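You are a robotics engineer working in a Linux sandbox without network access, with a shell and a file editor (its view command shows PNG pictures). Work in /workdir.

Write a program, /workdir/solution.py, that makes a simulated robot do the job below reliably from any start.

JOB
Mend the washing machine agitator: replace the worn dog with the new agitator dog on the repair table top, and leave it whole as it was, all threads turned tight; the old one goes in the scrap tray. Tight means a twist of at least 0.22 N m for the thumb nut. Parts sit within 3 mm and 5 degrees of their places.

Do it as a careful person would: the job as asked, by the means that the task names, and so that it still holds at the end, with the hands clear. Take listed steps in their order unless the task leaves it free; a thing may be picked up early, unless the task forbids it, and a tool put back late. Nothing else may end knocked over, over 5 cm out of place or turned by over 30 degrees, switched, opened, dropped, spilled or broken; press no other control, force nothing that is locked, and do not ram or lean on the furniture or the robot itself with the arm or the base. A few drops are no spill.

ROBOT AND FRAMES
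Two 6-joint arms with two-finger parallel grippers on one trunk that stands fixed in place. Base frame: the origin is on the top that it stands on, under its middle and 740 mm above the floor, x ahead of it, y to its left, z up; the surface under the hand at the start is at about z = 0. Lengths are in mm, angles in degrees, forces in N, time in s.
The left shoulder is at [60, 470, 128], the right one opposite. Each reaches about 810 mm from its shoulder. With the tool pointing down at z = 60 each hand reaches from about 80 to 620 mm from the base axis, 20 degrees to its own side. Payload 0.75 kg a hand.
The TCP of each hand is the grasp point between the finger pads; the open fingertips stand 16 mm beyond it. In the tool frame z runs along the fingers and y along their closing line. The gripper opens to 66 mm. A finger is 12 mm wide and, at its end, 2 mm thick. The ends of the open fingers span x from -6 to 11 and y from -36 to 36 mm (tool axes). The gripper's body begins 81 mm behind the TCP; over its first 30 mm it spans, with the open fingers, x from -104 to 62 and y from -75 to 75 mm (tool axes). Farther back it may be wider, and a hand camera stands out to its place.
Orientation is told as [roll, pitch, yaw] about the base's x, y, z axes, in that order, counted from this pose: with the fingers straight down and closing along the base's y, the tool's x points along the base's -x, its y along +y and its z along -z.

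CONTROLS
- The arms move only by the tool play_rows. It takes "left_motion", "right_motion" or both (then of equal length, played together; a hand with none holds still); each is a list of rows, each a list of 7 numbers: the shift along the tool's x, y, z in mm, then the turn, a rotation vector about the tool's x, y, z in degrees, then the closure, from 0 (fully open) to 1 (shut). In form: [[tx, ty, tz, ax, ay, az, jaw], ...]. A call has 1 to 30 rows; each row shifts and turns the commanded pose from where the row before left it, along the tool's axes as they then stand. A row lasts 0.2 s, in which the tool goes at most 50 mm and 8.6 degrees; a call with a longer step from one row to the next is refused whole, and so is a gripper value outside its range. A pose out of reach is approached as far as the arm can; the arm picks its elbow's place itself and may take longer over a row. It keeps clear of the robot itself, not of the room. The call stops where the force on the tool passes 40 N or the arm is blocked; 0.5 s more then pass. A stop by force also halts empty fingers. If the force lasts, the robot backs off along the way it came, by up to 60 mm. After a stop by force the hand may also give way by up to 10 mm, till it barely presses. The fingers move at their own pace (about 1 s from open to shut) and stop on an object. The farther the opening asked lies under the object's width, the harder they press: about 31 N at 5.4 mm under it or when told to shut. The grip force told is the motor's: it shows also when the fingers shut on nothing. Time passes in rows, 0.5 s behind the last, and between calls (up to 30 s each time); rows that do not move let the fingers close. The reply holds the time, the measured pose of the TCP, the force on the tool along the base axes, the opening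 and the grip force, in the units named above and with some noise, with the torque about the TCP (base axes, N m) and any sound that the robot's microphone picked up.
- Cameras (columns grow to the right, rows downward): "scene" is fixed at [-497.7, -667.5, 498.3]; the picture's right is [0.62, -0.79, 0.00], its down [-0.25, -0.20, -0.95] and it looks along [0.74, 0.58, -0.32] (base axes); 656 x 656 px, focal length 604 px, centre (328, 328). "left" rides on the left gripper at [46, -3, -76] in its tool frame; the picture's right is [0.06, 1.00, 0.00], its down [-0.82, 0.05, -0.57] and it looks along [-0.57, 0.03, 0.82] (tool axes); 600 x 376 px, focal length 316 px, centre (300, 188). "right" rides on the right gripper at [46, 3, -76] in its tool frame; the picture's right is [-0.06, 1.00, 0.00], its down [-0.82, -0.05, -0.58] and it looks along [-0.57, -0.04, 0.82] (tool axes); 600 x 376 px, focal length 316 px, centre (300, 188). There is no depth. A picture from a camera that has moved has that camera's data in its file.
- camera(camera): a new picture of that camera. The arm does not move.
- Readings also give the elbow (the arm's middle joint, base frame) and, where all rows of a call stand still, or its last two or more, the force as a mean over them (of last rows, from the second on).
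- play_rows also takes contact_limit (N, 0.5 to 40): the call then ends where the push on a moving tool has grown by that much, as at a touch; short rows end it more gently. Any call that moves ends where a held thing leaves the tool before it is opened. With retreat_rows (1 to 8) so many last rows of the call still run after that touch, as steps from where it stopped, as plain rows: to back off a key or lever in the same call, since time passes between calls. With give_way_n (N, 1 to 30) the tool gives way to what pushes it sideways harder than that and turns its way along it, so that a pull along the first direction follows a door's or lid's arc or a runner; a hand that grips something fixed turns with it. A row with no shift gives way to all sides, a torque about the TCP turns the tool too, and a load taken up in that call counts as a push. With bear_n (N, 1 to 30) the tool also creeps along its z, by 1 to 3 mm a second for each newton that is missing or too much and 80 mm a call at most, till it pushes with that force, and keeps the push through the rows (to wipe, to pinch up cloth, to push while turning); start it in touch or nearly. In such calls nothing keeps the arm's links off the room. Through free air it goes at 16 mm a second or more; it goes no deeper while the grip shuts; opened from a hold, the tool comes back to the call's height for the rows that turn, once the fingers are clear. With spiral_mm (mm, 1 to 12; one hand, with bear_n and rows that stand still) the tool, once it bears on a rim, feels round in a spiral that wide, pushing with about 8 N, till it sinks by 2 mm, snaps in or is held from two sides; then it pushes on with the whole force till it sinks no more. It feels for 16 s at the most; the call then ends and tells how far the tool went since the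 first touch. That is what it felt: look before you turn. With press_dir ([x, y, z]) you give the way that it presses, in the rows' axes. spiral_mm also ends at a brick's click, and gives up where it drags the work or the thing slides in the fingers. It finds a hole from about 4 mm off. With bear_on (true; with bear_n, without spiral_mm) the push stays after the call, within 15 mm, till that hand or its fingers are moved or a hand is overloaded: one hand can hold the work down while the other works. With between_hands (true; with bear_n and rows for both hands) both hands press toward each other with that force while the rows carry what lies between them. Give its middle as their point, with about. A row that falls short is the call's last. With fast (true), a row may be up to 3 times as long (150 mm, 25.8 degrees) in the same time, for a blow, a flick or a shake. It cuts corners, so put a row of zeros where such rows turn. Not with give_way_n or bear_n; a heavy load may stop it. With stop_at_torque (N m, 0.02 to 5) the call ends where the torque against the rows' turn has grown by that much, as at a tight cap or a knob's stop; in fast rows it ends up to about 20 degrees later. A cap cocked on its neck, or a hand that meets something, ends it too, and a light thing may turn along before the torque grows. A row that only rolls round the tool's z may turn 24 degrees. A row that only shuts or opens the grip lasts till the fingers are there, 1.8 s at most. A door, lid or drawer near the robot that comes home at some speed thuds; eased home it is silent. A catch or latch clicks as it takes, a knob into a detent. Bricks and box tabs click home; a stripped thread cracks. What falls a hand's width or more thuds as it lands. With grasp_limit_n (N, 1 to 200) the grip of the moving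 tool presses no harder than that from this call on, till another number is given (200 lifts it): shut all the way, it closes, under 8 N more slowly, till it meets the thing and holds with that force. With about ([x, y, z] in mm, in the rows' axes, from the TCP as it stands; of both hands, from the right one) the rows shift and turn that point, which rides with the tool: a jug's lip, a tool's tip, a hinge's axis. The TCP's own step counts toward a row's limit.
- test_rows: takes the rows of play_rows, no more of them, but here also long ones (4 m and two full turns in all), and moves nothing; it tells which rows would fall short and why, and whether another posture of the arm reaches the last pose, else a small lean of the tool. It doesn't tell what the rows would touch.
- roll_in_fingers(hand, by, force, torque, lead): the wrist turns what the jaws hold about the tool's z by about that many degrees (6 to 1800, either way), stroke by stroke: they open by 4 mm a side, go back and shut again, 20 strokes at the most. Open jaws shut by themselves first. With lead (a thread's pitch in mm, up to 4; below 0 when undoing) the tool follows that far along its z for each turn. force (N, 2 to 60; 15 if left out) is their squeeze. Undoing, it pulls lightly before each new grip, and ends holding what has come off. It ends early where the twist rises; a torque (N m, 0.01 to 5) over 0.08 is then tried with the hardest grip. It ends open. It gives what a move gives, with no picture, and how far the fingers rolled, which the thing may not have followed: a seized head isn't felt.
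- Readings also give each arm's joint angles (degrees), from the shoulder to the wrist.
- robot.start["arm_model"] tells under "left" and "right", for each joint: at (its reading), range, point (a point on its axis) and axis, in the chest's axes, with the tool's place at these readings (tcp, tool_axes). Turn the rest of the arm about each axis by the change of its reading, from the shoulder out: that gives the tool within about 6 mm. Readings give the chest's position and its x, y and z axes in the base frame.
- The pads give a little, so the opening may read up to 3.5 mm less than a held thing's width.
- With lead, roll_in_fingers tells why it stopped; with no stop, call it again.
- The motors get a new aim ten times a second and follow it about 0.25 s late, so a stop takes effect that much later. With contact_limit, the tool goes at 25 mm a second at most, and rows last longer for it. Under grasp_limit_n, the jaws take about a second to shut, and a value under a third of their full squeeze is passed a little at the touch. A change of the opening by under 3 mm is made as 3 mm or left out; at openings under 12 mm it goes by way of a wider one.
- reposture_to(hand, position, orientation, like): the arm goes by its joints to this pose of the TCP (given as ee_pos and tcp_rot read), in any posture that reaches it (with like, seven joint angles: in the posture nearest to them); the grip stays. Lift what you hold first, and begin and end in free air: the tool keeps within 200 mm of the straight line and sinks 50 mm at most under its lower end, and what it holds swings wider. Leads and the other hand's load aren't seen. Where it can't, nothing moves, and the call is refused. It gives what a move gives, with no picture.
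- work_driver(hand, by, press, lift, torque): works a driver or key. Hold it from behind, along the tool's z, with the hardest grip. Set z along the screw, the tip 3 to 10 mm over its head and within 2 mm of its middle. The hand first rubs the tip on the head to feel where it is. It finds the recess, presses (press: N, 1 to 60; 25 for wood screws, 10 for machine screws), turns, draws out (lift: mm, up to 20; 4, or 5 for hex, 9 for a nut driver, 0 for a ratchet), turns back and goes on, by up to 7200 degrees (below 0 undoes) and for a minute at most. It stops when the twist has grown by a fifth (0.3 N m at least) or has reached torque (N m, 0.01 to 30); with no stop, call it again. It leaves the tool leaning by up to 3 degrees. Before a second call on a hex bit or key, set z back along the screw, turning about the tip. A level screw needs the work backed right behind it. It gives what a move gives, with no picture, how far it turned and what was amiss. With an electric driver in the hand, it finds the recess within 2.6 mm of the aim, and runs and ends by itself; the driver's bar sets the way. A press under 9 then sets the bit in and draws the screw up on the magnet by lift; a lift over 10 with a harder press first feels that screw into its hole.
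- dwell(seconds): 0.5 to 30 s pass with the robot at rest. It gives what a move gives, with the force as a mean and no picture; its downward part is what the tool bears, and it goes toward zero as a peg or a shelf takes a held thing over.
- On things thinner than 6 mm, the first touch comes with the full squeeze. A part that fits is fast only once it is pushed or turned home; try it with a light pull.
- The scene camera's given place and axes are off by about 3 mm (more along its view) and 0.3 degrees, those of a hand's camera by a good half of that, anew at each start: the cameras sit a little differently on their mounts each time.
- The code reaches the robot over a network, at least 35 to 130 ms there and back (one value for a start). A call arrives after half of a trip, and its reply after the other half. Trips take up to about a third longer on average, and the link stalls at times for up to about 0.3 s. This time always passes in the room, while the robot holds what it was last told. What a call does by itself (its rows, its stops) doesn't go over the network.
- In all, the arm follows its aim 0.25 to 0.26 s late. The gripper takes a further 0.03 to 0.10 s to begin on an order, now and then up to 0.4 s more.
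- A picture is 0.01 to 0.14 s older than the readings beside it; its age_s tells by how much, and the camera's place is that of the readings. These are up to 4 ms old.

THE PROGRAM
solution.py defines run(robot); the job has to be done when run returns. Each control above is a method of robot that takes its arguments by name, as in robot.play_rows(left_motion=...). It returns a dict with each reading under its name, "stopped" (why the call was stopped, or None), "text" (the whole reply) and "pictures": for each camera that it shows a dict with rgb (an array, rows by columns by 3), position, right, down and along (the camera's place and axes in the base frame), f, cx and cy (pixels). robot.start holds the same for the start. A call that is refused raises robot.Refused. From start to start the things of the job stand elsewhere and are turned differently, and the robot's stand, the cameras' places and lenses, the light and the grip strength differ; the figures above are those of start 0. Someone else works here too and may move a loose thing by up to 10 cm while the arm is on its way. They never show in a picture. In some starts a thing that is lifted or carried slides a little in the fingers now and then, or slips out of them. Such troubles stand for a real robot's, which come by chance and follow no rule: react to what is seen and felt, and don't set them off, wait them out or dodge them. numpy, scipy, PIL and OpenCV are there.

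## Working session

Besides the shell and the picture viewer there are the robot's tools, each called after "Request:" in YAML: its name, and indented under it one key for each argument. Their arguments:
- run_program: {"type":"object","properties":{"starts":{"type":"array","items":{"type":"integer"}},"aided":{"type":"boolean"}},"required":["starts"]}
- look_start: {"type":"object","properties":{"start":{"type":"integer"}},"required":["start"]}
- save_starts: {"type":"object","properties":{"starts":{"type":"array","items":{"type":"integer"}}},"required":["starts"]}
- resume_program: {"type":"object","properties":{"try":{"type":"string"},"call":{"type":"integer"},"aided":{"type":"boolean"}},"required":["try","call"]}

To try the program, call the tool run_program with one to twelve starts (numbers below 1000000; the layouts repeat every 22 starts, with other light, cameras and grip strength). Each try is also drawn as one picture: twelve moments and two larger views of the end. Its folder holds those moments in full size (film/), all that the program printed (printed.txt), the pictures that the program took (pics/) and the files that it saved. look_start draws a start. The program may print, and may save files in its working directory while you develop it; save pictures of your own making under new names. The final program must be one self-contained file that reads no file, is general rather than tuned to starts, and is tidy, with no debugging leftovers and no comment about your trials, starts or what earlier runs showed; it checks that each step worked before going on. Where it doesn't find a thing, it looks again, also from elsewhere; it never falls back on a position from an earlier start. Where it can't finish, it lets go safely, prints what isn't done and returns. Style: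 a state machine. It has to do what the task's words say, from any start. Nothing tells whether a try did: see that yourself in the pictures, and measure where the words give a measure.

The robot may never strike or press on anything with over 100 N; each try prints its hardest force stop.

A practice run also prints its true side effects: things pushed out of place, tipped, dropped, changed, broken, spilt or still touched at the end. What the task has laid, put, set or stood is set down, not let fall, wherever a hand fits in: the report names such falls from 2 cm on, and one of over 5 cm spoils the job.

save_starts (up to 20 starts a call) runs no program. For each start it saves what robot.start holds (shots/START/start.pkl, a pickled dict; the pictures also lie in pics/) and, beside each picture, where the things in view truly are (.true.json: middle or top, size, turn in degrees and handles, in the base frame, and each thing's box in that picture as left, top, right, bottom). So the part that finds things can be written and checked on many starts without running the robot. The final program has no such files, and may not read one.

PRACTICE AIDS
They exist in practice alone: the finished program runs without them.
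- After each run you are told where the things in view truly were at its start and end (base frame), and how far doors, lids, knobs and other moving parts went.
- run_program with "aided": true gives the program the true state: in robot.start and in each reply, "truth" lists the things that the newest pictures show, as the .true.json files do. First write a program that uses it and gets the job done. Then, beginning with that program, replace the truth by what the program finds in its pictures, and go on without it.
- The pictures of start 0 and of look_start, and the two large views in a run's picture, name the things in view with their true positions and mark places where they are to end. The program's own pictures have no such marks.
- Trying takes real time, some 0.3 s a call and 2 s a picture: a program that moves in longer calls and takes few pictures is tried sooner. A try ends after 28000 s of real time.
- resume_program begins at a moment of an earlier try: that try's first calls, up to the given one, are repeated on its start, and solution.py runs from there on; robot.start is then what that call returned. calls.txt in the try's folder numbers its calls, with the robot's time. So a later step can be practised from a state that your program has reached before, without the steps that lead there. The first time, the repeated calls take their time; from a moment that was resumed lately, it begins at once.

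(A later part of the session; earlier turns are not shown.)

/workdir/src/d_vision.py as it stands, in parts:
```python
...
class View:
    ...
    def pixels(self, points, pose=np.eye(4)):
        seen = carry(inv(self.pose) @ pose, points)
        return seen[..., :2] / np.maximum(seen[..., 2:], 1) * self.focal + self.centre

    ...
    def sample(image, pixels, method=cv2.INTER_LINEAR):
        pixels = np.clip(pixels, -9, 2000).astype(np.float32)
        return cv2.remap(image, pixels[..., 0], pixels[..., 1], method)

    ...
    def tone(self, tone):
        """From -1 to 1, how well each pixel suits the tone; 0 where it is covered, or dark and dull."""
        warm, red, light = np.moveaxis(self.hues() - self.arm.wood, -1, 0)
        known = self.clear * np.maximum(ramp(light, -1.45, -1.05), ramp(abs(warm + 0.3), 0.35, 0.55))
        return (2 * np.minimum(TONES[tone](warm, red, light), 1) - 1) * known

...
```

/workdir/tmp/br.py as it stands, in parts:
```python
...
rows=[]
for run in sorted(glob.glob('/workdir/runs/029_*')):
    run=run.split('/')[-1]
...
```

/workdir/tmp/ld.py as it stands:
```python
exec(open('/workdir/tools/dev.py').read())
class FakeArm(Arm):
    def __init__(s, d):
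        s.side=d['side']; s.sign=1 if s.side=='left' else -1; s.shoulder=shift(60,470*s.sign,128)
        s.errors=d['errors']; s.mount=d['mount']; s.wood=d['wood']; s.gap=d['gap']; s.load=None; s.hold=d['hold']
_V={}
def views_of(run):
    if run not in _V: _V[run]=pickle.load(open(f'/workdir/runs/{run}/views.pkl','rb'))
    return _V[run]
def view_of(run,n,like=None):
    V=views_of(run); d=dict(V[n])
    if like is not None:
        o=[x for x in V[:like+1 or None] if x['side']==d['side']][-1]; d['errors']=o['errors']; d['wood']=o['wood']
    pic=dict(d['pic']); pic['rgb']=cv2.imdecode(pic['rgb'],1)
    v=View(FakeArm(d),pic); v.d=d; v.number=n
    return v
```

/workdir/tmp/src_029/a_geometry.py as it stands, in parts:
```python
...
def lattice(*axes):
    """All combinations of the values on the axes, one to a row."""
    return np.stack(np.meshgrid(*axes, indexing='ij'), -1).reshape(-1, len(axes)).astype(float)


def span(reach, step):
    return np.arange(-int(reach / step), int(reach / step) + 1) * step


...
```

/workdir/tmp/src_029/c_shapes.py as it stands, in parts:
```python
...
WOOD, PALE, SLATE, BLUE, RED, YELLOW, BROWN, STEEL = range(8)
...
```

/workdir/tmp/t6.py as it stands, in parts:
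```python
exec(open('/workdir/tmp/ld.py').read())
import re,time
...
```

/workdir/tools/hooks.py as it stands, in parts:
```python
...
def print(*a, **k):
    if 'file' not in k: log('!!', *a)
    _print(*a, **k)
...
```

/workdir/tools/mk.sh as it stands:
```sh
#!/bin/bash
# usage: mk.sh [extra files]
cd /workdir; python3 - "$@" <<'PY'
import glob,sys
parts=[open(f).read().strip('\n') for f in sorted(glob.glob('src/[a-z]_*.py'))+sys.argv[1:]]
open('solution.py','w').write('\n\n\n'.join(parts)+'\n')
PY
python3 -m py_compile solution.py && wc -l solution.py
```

View /workdir/tmp/m.png

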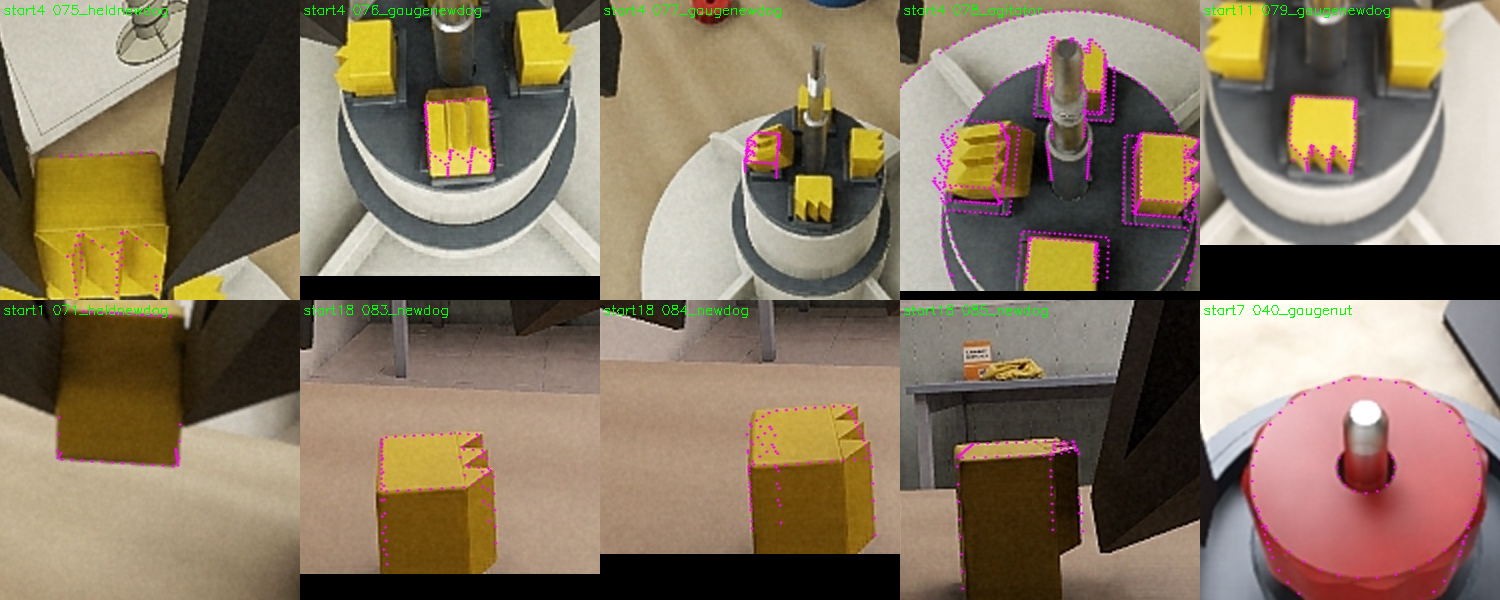

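```bash
cd /workdir; cat > tmp/w1.py <<'E'
exec(open('/workdir/tmp/ld.py').read())
ims=[]
for run in sorted(glob.glob('/workdir/runs/029_*')+glob.glob('/workdir/runs/030_*')):
    run=run.split('/')[-1]; V=views_of(run)
    P=lattice(np.arange(400,760,4),span(700,20),[0])
    vs=[view_of(run,n,like=22) for n in range(20)]
    W=np.array([v.sample(v.tone(WOOD),v.pixels(P)[None])[0] for v in vs]).reshape(len(vs),-1,71)
    bare=W.max(0)>0.1
    prof=bare.mean(1); x=np.arange(400,760,4)
    vote=(W>0.1).sum((0,2))/np.maximum((W!=0).sum((0,2)),1)
    print(run[4:],'edge',x[np.argmax(prof<prof[:20].mean()/2)],x[np.argmax(vote<vote[:20].mean()/2)],(prof[::8]*10).astype(int),(vote[::8]*10).astype(int))
    _V=globals()['_V']; _V.clear()
E
python3 tmp/w1.py; python3 - <<'E'
import pickle
s=pickle.load(open('/workdir/shots/0/start.pkl','rb'))
for side in ('left','right'): print([ (j['at'],j['range']) for j in s['arm_model'][side]['joints']] if 'joints' in s['arm_model'][side] else s['arm_model'][side])
E
```

```text
start0 edge 652 648 [9 6 6 6 5 4 5 6 0 0 0 0] [9 5 5 5 4 3 3 4 0 0 0 0]
start10 edge 656 656 [8 5 5 5 5 5 5 6 2 0 0 0] [9 5 5 5 5 5 5 4 1 0 0 0]
start13 edge 664 656 [5 5 5 5 6 6 7 8 4 0 0 0] [5 5 5 5 5 5 5 6 1 0 0 0]
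start17 edge 652 648 [5 6 6 7 7 7 8 8 0 0 0 0] [4 4 4 4 4 4 4 4 0 0 0 0]
start2 edge 600 600 [6 6 6 7 8 8 8 0 0 0 0 0] [5 5 5 6 7 7 8 0 0 0 0 0]
start21 edge 608 600 [5 5 5 4 4 6 7 0 0 0 0 0] [4 4 3 3 3 4 4 0 0 0 0 0]
start6 edge 660 656 [6 6 6 6 6 7 7 7 3 0 0 0] [5 6 6 6 6 7 7 6 1 0 0 0]
start9 edge 660 656 [6 6 6 6 5 7 7 8 3 0 0 0] [6 6 6 6 5 6 6 6 1 0 0 0]
start1 edge 652 644 [5 5 6 7 7 7 8 8 0 0 0 0] [5 5 5 5 5 5 5 5 0 0 0 0]
start11 edge 660 656 [6 6 5 5 5 6 7 7 3 0 0 0] [7 6 5 5 5 5 5 5 1 0 0 0]
start12 edge 656 652 [6 6 6 6 5 6 6 7 2 0 0 0] [7 7 7 7 6 6 6 7 0 0 0 0]
start14 edge 604 600 [5 5 4 4 6 6 7 0 0 0 0 0] [6 6 5 5 6 6 6 0 0 0 0 0]
start15 edge 652 652 [7 7 7 7 7 7 7 7 0 0 0 0] [7 7 7 7 7 7 7 6 0 0 0 0]
start16 edge 660 648 [5 5 6 6 7 7 7 8 2 0 0 0] [5 5 5 5 5 5 5 5 1 0 0 0]
start18 edge 652 648 [9 8 6 6 5 4 5 6 2 0 0 0] [9 6 6 6 5 4 5 5 0 0 0 0]
start3 edge 656 652 [5 5 5 5 4 5 6 7 2 0 0 0] [6 6 6 6 5 6 6 6 0 0 0 0]
start4 edge 660 656 [6 6 6 6 5 6 7 8 3 0 0 0] [6 6 6 6 5 6 6 6 2 0 0 0]
start5 edge 652 648 [6 6 6 6 6 7 8 8 0 0 0 0] [6 7 7 7 6 7 8 8 0 0 0 0]
start7 edge 656 656 [5 5 5 5 5 6 6 6 0 0 0 0] [5 5 5 5 5 5 5 4 0 0 0 0]
start8 edge 660 660 [5 5 6 6 6 7 7 6 6 0 0 0] [4 4 4 4 3 3 3 3 2 0 0 0]
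{'at': [-0.04, -16.51, 0.0, 81.73, -0.11, 115.76, -0.21], 'range': [[-175.0, 175.0], [-104.0, 70.0], [0.0, 0.0], [2.0, 178.0], [-175.0, 175.0], [-105.0, 126.0], [-175.0, 175.0]], 'point': [[60.0, 470.0, -48.0], [60.0, 470.0, 0.0], [60.0, 470.0, 0.0], [31.8, 470.0, 304.6], [213.4, 470.1, 388.4], [304.2, 470.2, 430.3], [302.4, 470.3, 325.6]], 'axis': [[0.0, 0.0, -1.0], [-0.0007, 1.0, 0.0], [0.0, 0.0, 0.0], [-0.0007, 1.0, 0.0], [-0.9079, -0.0006, -0.4192], [-0.0015, 1.0, 0.0017], [0.017, -0.0017, 0.9999]], 'slides': [False, False, False, False, False, False, False], 'tcp': [300.9, 470.5, 230.6], 'tool_axes': [[-0.9999, 0.0014, 0.0162], [0.0014, 1.0, 0.0017], [-0.0162, 0.0017, -0.9999]]}
{'at': [35.38, -13.68, 0.0, 77.92, 0.05, 116.76, 35.3], 'range': [[-175.0, 175.0], [-104.0, 70.0], [0.0, 0.0], [2.0, 178.0], [-175.0, 175.0], [-105.0, 126.0], [-175.0, 175.0]], 'point': [[60.0, -470.0, -48.0], [60.0, -470.0, 0.0], [60.0, -470.0, 0.0], [49.3, -477.6, 305.6], [196.2, -373.3, 392.5], [269.6, -321.1, 436.0], [268.1, -322.1, 331.3]], 'axis': [[0.0, 0.0, 1.0], [-0.5791, 0.8153, 0.0], [0.0, 0.0, 0.0], [-0.5791, 0.8153, 0.0], [0.7343, 0.5215, 0.4346], [-0.5794, 0.8151, 0.0008], [-0.0148, -0.0095, -0.9998]], 'slides': [False, False, False, False, False, False, False], 'tcp': [266.7, -323.0, 236.3], 'tool_axes': [[-0.9999, -0.001, 0.014], [-0.0011, 1.0, -0.0095], [-0.014, -0.0095, -0.9999]]}
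```

```bash
cd /workdir; grep -n "LOWEST\|HIGHEST\|limit" -i tools/*.py tmp/src_024/*.py | grep -v contact_limit | cut -c1-220 | head; cat tools/x_base.py tools/mkx.sh; cat tools/x2.py | head -30
```

```text
tmp/src_024/e_arm.py:6:LOWEST, HIGHEST = np.array([-60, -60, 22, -100, 15, -172]), np.array([75, 68, 165, 100, 123, 172])
tmp/src_024/e_arm.py:64:        """How far the joints are from their nearest limit; below 0 where the arm cannot go."""
tmp/src_024/e_arm.py:66:        return np.nan_to_num(np.minimum(inward - LOWEST, HIGHEST - inward).min(-1), nan=-99)
tmp/src_024/g_room.py:267:    def vantage(self, arm, thing, point, distances, tried, lowest=110., aim=17.):
tmp/src_024/g_room.py:277:        effort = np.where((tools[:, 2, 3] > lowest) & (effort < np.inf), effort, np.inf)
tmp/src_024/h_scout.py:52:    def circle_agitator(self, arm, count, lowest):
tmp/src_024/h_scout.py:59:            self.travel(arm, self.room.vantage(arm, self.agitator, middle, (250, 320, 410, 530, 680), tried, lowest)[1])
tmp/src_024/h_scout.py:66:        lowest = 320 if thing in (self.agitator, self.room.leaflet) else 140
tmp/src_024/h_scout.py:71:                                               lowest), arm))
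import pickle
np.set_printoptions(precision=2, suppress=True, linewidth=200)
_out = open('out.txt', 'w')
def log(*a): print(*a, file=_out, flush=True)
def P(p): return 'None' if p is None else f"({p[0,3]:.1f},{p[1,3]:.1f},{p[2,3]:.1f}|{yaw_of(p):.1f},{min(tilt_of(p),180-tilt_of(p)):.1f})"
class Spy:
    def __init__(s, r): s.r, s.Refused, s.heard, s.start = r, r.Refused, [], dict(r.start)
    def __getattr__(s, n):
        def f(**k):
            r = getattr(s.r, n)(**k); s.last = r
            for line in r['text'].split('\n'):
                if 'heard' in line or 'stopped' in line: log('   >>', line[:150]); s.heard.append(line)
            return r
        return f
def arm_from(robot, run, n):
    d = pickle.load(open(f'/workdir/runs/{run}/views.pkl', 'rb'))[n]
    robot.start['pictures'] = {d['side']: d['pic']}
    a = Arm(robot, d['side']); a.errors, a.mount, a.wood = d['errors'], d['mount'], d['wood']
    return a, d
#!/bin/bash
cd /workdir; tools/mk.sh tools/x_base.py "$@"
def run(robot):
    R = Spy(robot); a, d = arm_from(R, '024_start9', 26); a.closure = 1 - 54 / 66
    home = a.pose
    def st(tag): log(tag, P(a.pose), 'F', R.last['right_force'], 'M', R.last['right_torque'], 'off', offset(a.pose, home)[:3], a.gap)
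    def truth():
        r = robot.camera(camera='right'); log('   ', [(o['name'], o.get('centre'), o.get('yaw'), o.get('tilt'), o.get('foot_top_z')) for o in r['truth'] if 'base' in o['name'] or 'cup' in o['name']])
    def up(base, z): return inv(a.shoulder) @ shift(z=z) @ a.shoulder @ base
    def pull(n=(3, 4, 5, 6, 7, 9, 11, 13)):
        R.heard.clear(); base = a.command
        for z in n:
            a.send(up(base, z)[None]); st(f'  pull {z}')
            if R.heard: break
        truth(); a.send(np.array([base] * 2))
    def press(n):
        R.heard.clear(); base = a.command
        for z in n:
            a.send(up(base, -z)[None]); st(f'  press {z}')
            if R.heard: break
        a.send(np.array([base] * 2)); truth()
    def gentle():
        for g in (36, 31): a.grip(g)
        a.grip(0); st('gripped')
    gentle(); pull(); press((6, 10, 12, 14, 16, 18, 20))
    log('again, same grip'); pull(); press((6, 10, 12, 14, 16, 18, 20))
    log('again, new grip'); a.grip(54); gentle(); pull(); press((10, 14, 18))
    log('again'); a.grip(54); R.dwell(seconds=10); gentle(); pull()
```

```bash
cd /workdir; ls; wc -l src/*; cat tools/mk.sh; cat tmp/ed2.py; cat src/a_geometry.py src/b_kinematics.py src/c_shapes.py
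```

```text
__pycache__
pics
runs
shots
solution.py
src
start0
tmp
tools
  116 src/a_geometry.py
   43 src/b_kinematics.py
  142 src/c_shapes.py
  186 src/d_vision.py
  197 src/e_arm.py
   57 src/f_calibration.py
  347 src/g_room.py
  153 src/h_scout.py
  206 src/i_fitter.py
  213 src/j_job.py
 1660 total
#!/bin/bash
# usage: mk.sh [extra files]
cd /workdir; python3 - "$@" <<'PY'
import glob,sys
parts=[open(f).read().strip('\n') for f in sorted(glob.glob('src/[a-z]_*.py'))+sys.argv[1:]]
open('solution.py','w').write('\n\n\n'.join(parts)+'\n')
PY
python3 -m py_compile solution.py && wc -l solution.py
import re
def rep(f, a, b):
    p=[x for x in __import__('glob').glob(f'/workdir/src/{f}_*.py')][0]; s=open(p).read()
    assert s.count(a)==1,(f,a,s.count(a)); open(p,'w').write(s.replace(a,b))
def method(f, name, text):
    p=[x for x in __import__('glob').glob(f'/workdir/src/{f}_*.py')][0]; s=open(p).read()
    m=re.search(rf'\n    def {name}\(.*?(?=\n\n    def |\n\n    @|\n\n\n|\n*\Z)',s,re.S); assert m,name
    open(p,'w').write(s[:m.start()]+('\n'+text.strip('\n') if text else '')+s[m.end()+(0 if text else 1):])
"""Replace the worn dog of a washing machine agitator.

The arms calibrate themselves on the agitator, slide it to where a hand can work straight down on it, take it
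apart, change the dog, put it together and slide it back. Lengths are in mm and angles in degrees.
"""
import collections
import contextlib
import copy
import enum
import functools
import itertools
import re

import cv2
import numpy as np
from scipy.optimize import least_squares
from scipy.spatial import cKDTree
from scipy.spatial.transform import Rotation

inv, norm = np.linalg.inv, np.linalg.norm


class Failure(Exception):
    """The job cannot go on."""


class Blocked(Failure):
    """An arm cannot get where it is to go."""


class Lost(Failure):
    """A thing is not where it should be."""

    def __init__(self, thing, trouble):
        super().__init__(f'the {thing.name} {trouble}')
        self.thing = thing


# ---------------------------------------------------------------- poses (4 x 4 matrices, or stacks of them)

def shift(x=0., y=0., z=0.):
    place = np.stack(np.broadcast_arrays(x, y, z), -1)
    pose = np.zeros(place.shape[:-1] + (4, 4)) + np.eye(4)
    pose[..., :3, 3] = place
    return pose


def turn(axis, angle):
    angle, i, j = np.radians(angle), (axis + 1) % 3, (axis + 2) % 3
    pose = np.zeros(np.shape(angle) + (4, 4)) + np.eye(4)
    pose[..., i, i] = pose[..., j, j] = np.cos(angle)
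    pose[..., j, i], pose[..., i, j] = np.sin(angle), -np.sin(angle)
    return pose


def twist(step):
    """The pose made of a shift and a rotation vector."""
    step = np.array(step, float)
    pose = shift(step[..., 0], step[..., 1], step[..., 2])
    pose[..., :3, :3] = Rotation.from_rotvec(step[..., 3:], degrees=True).as_matrix()
    return pose


def untwist(pose):
    return np.concatenate([pose[..., :3, 3], Rotation.from_matrix(pose[..., :3, :3]).as_rotvec(degrees=True)], -1)


def nudge(pose, step):
    """The pose shifted along the base axes and turned about its own origin."""
    moved = twist(step) @ pose
    moved[..., :3, 3] = pose[:3, 3] + np.asarray(step)[..., :3]
    return moved


def offset(pose, origin):
    """The step that nudges origin onto pose."""
    return np.concatenate([(pose - origin)[..., :3, 3], untwist(pose @ inv(origin))[..., 3:]], -1)


def carry(pose, points):
    return np.asarray(points) @ np.swapaxes(pose[..., :3, :3], -1, -2) + pose[..., None, :3, 3]


def upright(x, y, z=0., yaw=0.):
    return shift(x, y, z) @ turn(2, yaw)


def yaw_of(pose):
    return np.degrees(np.arctan2(-pose[..., 0, 1], pose[..., 1, 1]))


def tilt_of(pose):
    return np.degrees(np.arccos(np.clip(pose[..., 2, 2], -1, 1)))


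def apart(pose, other):
    return norm(pose[..., :2, 3] - other[..., :2, 3], axis=-1)


def lattice(*axes):
    """All combinations of the values on the axes, one to a row."""
    return np.stack(np.meshgrid(*axes, indexing='ij'), -1).reshape(-1, len(axes)).astype(float)


def span(reach, step):
    return np.arange(-int(reach / step), int(reach / step) + 1) * step


def spread(rows, count):
    """At most count of the rows, evenly picked."""
    return rows[np.linspace(0, len(rows) - 1, min(len(rows), count)).astype(int)]


def shifts(across, step, up=0., rise=1.):
    """A grid of steps without a turn."""
    return lattice(span(across, step), span(across, step), span(up, rise), [0], [0], [0])
# ---------------------------------------------------------------- arm kinematics, counted from the shoulder

UPPER_ARM, FOREARM, HAND = np.array([59.5, 0, 300]), 300., 199.7
DOWN = np.diag([-1., 1, -1, 1])


def links(joints):
    """The poses of elbow, wrist and tool."""
    q = np.moveaxis(np.asarray(joints), -1, 0)
    elbow = turn(2, q[0]) @ turn(1, q[1]) @ shift(*UPPER_ARM) @ turn(1, q[2])
    wrist = elbow @ shift(z=FOREARM) @ turn(2, q[3]) @ turn(1, q[4])
    return elbow, wrist, wrist @ turn(2, q[5]) @ shift(z=HAND)


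def posture(tool):
    """The joint angles, elbow up, for a pose of the tool; not a number where it is out of reach."""
    wrist = tool[..., :3, 3] - HAND * tool[..., :3, 2]
    upper, reach = norm(UPPER_ARM), norm(wrist, axis=-1)
    slope = np.arctan2(np.hypot(wrist[..., 0], wrist[..., 1]), wrist[..., 2])
    with np.errstate(invalid='ignore'):
        at_shoulder = np.arccos((upper ** 2 + reach ** 2 - FOREARM ** 2) / (2 * upper * reach))
        at_wrist = np.arccos((FOREARM ** 2 + reach ** 2 - upper ** 2) / (2 * FOREARM * reach))
    q1 = np.arctan2(wrist[..., 1], wrist[..., 0])
    q2 = slope - at_shoulder - np.arctan2(UPPER_ARM[0], UPPER_ARM[2])
    rest = turn(1, -np.degrees(slope + at_wrist)) @ turn(2, -np.degrees(q1)) @ tool
    q4 = np.arctan2(rest[..., 1, 2], rest[..., 0, 2])
    q5 = np.arccos(np.clip(rest[..., 2, 2], -1, 1))
    q6 = np.arctan2(rest[..., 2, 1], -rest[..., 2, 0])
    return np.degrees(np.stack([q1, q2, slope + at_wrist - q2, q4, q5, q6], -1))


def weight(joints):
    """The torque (N m) of the arm's own weight on each joint."""
    elbow, wrist, tool = links(joints)
    at_elbow, at_wrist = elbow[..., :3, 3], wrist[..., :3, 3]
    hand = 0.7 * ((tool @ [-8, 0, -105, 1])[..., :3] - at_wrist) + 5.64 * wrist[..., :3, 2]
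    forearm = hand + 1.32 * (at_wrist - at_elbow)
    loads = [(elbow, 1, forearm + 2.14 * at_elbow), (elbow, 1, forearm), (elbow, 2, hand), (wrist, 1, hand),
             (tool, 2, hand)]
    torques = [9.81e-3 * np.cross(lever, link[..., :3, axis])[..., 2] for link, axis, lever in loads]
    return np.stack([np.zeros_like(torques[0]), *torques], -1)


# ---------------------------------------------------------------- shapes of the parts

WOOD, PALE, SLATE, BLUE, RED, YELLOW, BROWN, STEEL = range(8)


class Shape:
    """What a camera sees of a thing: points on its edges (with their directions), points on its skin (with their
    colours), and the rings (inner and outer radius, bottom, top) and boxes that hide what lies behind them."""

    def __init__(self, edges=(), skin=(), rings=(), boxes=()):
        self.edges, self.skin = np.reshape(edges, (-1, 6)), np.reshape(skin, (-1, 4))
        self.rings, self.boxes = np.reshape(rings, (-1, 4)), list(boxes)

    def __add__(self, other):
        return Shape(np.r_[self.edges, other.edges], np.r_[self.skin, other.skin], np.r_[self.rings, other.rings],
                     self.boxes + other.boxes)

    def at(self, pose):
        """The shape moved within its assembly; rings stay on the axis."""
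        edges = np.c_[carry(pose, self.edges[:, :3]), self.edges[:, 3:] @ pose[:3, :3].T]
        return Shape(edges, np.c_[carry(pose, self.skin[:, :3]), self.skin[:, 3]],
                     self.rings + np.array([0, 0, 1, 1]) * pose[2, 3],
                     [(inward @ inv(pose), low, high) for inward, low, high in self.boxes])

    def hides(self, points, eye, skin=0.5):
        ray = eye - points + 1e-6
        hidden = np.zeros(len(points), bool)
        nearest = -(points[:, :2] * ray[:, :2]).sum(1) / (ray[:, :2] ** 2).sum(1)

        def radius(t):
            return norm(points[:, :2] + t[:, None] * ray[:, :2], axis=1)

        for inner, outer, bottom, top in self.rings:
            enter, leave = np.sort(np.clip(([[bottom + skin], [top - skin]] - points[:, 2]) / ray[:, 2], 0, 1), 0)
            hidden |= ((leave > enter) & (radius(np.clip(nearest, enter, leave)) < outer - skin)
                       & (np.maximum(radius(enter), radius(leave)) > inner + skin))
        for inward, low, high in self.boxes:
            ends = (np.array([low + skin, high - skin])[:, None] - carry(inward, points)) / (ray @ inward[:3, :3].T)
            hidden |= ends.max(0).min(1).clip(None, 1) > ends.min(0).max(1).clip(0)
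        return hidden

    def distance(self, points):
        """How far the points lie outside the rings and boxes."""
        radius, z = np.hypot(points[..., 0], points[..., 1]), points[..., 2]
        gaps = [np.stack([radius - outer, z - top]) for _, outer, _, top in self.rings]
        for inward, low, high in self.boxes:
            inside = carry(inward, points)
            gaps.append(np.moveaxis(np.maximum(low - inside, inside - high), -1, 0))
        return np.min([norm(gap.clip(0), axis=0) + gap.max(0).clip(None, 0) for gap in gaps], 0)

    def outline(self, eye):
        """The edges, with the lines along which the eye grazes the round sides."""
        edges, bearing = [self.edges], np.arctan2(eye[1], eye[0])
        for _, radius, bottom, top in self.rings:
            if top - bottom > 10 and norm(eye[:2]) > 1.2 * radius:
                for angle in bearing + np.array([-1, 1]) * np.arccos(radius / norm(eye[:2])):
                    x, y = radius * np.cos(angle), radius * np.sin(angle)
                    edges.append(lines((x, y, bottom), (x, y, top), step=3).edges)
        return np.vstack(edges)


def circle(radius, z, step=2.5):
    angle = np.linspace(0, 2 * np.pi, int(np.clip(2 * np.pi * radius / step, 16, 160)), endpoint=False)
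    cos, sin = np.cos(angle), np.sin(angle)
    return np.c_[radius * cos, radius * sin, z + 0 * cos, -sin, cos, 0 * cos]


def lines(*corners, step=1.5):
    edges = []
    for start, end in zip(np.array(corners[:-1], float), np.array(corners[1:], float)):
        length = norm(end - start)
        count = int(np.clip(round(length / step), 1, 20))
        edges += [[*(start + (end - start) * (i + 0.5) / count), *(end - start) / length] for i in range(count)]
    return Shape(edges)


def painted(tone, points):
    return Shape(skin=np.c_[points[:, :3], np.full(len(points), tone)])


def lathe(tone, rings, circles):
    """A round part: its solid rings, and the circles (radius, height) that show as edges."""
    skin = []
    for inner, outer, bottom, top in rings:
        rim = min(2., (outer - inner) / 2)
        skin += [circle(radius, top, 12) for radius in (inner + rim, outer - rim)]
        skin += [circle(outer, z, 12) for z in np.arange(bottom + 3, top - 2, 12)]
    return Shape(np.vstack([circle(*c) for c in circles]), rings=rings) + painted(tone, np.vstack(skin))


def block(x, y, bottom, top):
    """A solid box between the bounds on x and y."""
    return Shape(boxes=[(np.eye(4), np.array([x[0], y[0], bottom]), np.array([x[1], y[1], top]))])


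def frame(x, y, z):
    """The edges of a level rectangle."""
    return lines(*[(x[i], y[j], z) for i, j in ((0, 0), (1, 0), (1, 1), (0, 1), (0, 0))])


def dog(tone, tooth):
    """Its three teeth point along x."""
    teeth = [corner for y in (-9, -3, 3) for corner in ((5.7, y), (5.7 + tooth, y + 5))]
    skin = lattice(np.linspace(-6.9, 5.6, 5), np.linspace(-8.9, 8.9, 6), np.linspace(1, 21.9, 6))
    return sum([lines(*[(x, y, 22) for x, y in [(-7, -9), *teeth, (5.7, 9), (-7, 9), (-7, -9)]]),
                lines((5.7, -9, 0), (-7, -9, 0), (-7, 9, 0), (5.7, 9, 0)),
                *[lines((x, y, 9), (x, y, 22), step=2.5) for x, y in teeth[1:]],
                *[lines((-7, y, 0), (-7, y, 22), step=2.5) for y in (-9, 9)]],
               block((-7, 5.7), (-9, 9), 0, 22) + painted(tone, skin))


def fourfold(shape):
    return sum((shape.at(turn(2, angle)) for angle in (90, 180, 270)), shape)


CUP = lathe(BLUE, [(38, 42, 0, 51.5), (0, 38, 20, 41.4), (0, 15.2, 41.4, 70), (0, 12, 70, 73)],
            [(42, 51.4), (38, 51.8), (15.2, 69.9), (12.1, 73), (15.2, 41.4), (42, 0)])
NUT = lathe(RED, [(4.2, 16.5, 0, 18)], [(16.4, 17.6), (4.2, 18), (16.5, 1)])
RETAINER = lathe(SLATE, [(4.4, 45, 0, 5.2), (32.9, 37.1, 5.2, 12), (4.4, 20.1, 5.2, 20)],
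                 [(45, 5.2), (32.9, 12.7), (37.1, 11.2), (20.1, 20), (4.35, 20)])
SLEEVE = lathe(PALE, [(15.8, 24, 81, 96), (15.8, 45, 70, 80.5), (41, 45, 0, 70)],
               [(24, 96), (15.8, 96), (43, 81.6), (45, 79.3), (45, 0)])
NEW_DOG, WORN_DOG = dog(YELLOW, 4.3), dog(BROWN, 1.3)
BASE = lathe(PALE, [(0, 110, 0, 6), (0, 47, 6, 55), (40, 48, 55, 60), (0, 40.4, 60, 107)],
             [(110, 6), (110, 0), (48, 60), (48, 55)])
STUD = Shape(rings=[(0, 5.5, 112, 156), (0, 4, 156, 189), (0, 3, 189, 210)])
DISC = lathe(SLATE, [(0, 38.4, 107, 112)], [(38.4, 112)])
POCKET = (lines((8, -9.9, 5.7), (-8, -9.9, 5.7), (-8, 9.9, 5.7), (8, 9.9, 5.7))
          + lines((8, -12.6, 5.7), (-10.7, -12.6, 5.7), (-10.7, 12.6, 5.7), (8, 12.6, 5.7))
          + frame((8, 10.4), (-10, 10), 4))
POCKETS = upright(0, 0, 112, np.arange(4) * 90) @ shift(27.35)
CARRIER = sum((NEW_DOG.at(pocket) for pocket in POCKETS[1:]), DISC + STUD + fourfold(POCKET.at(POCKETS[0])))
TRAY = (frame((-64.7, 64.7), (-49.7, 49.7), 21) + frame((-62, 62), (-47, 47), 21.5) + block((-58, 58), (-43, 43), 0, 3)
        + painted(STEEL, lattice(span(48, 12), span(33, 11), [4]))
        + painted(WOOD, np.vstack([lattice(span(60, 20), [-75, 75], [0]), lattice([-90, 90], span(40, 20), [0])])))
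BOARD = (frame((-210, 210), (0, 295), 0) + block((-210, 210), (0, 295), -60, 0)
         + painted(PALE, lattice(span(195, 39), np.linspace(12, 280, 8), [0])))
LEAFLET = (BOARD.at(shift(y=-96) @ turn(0, 64))
           + painted(WOOD, lattice(span(200, 40), [-112, -135], [0]))
           + painted(WOOD, lattice([-260, -230, 230, 260], [-90, -60, -30], [0])))
FIXTURES = [(Shape(rings=[(0, 48, 0, 75)]) + block((-22, 22), (-22, 22), 0, 900).at(shift(z=70) @ turn(1, -17)),
             shift()), *[(Shape(rings=[(0, 105, 0, 25), (0, 70, 0, 90)]), shift(60, y)) for y in (-470, 470)]]
```

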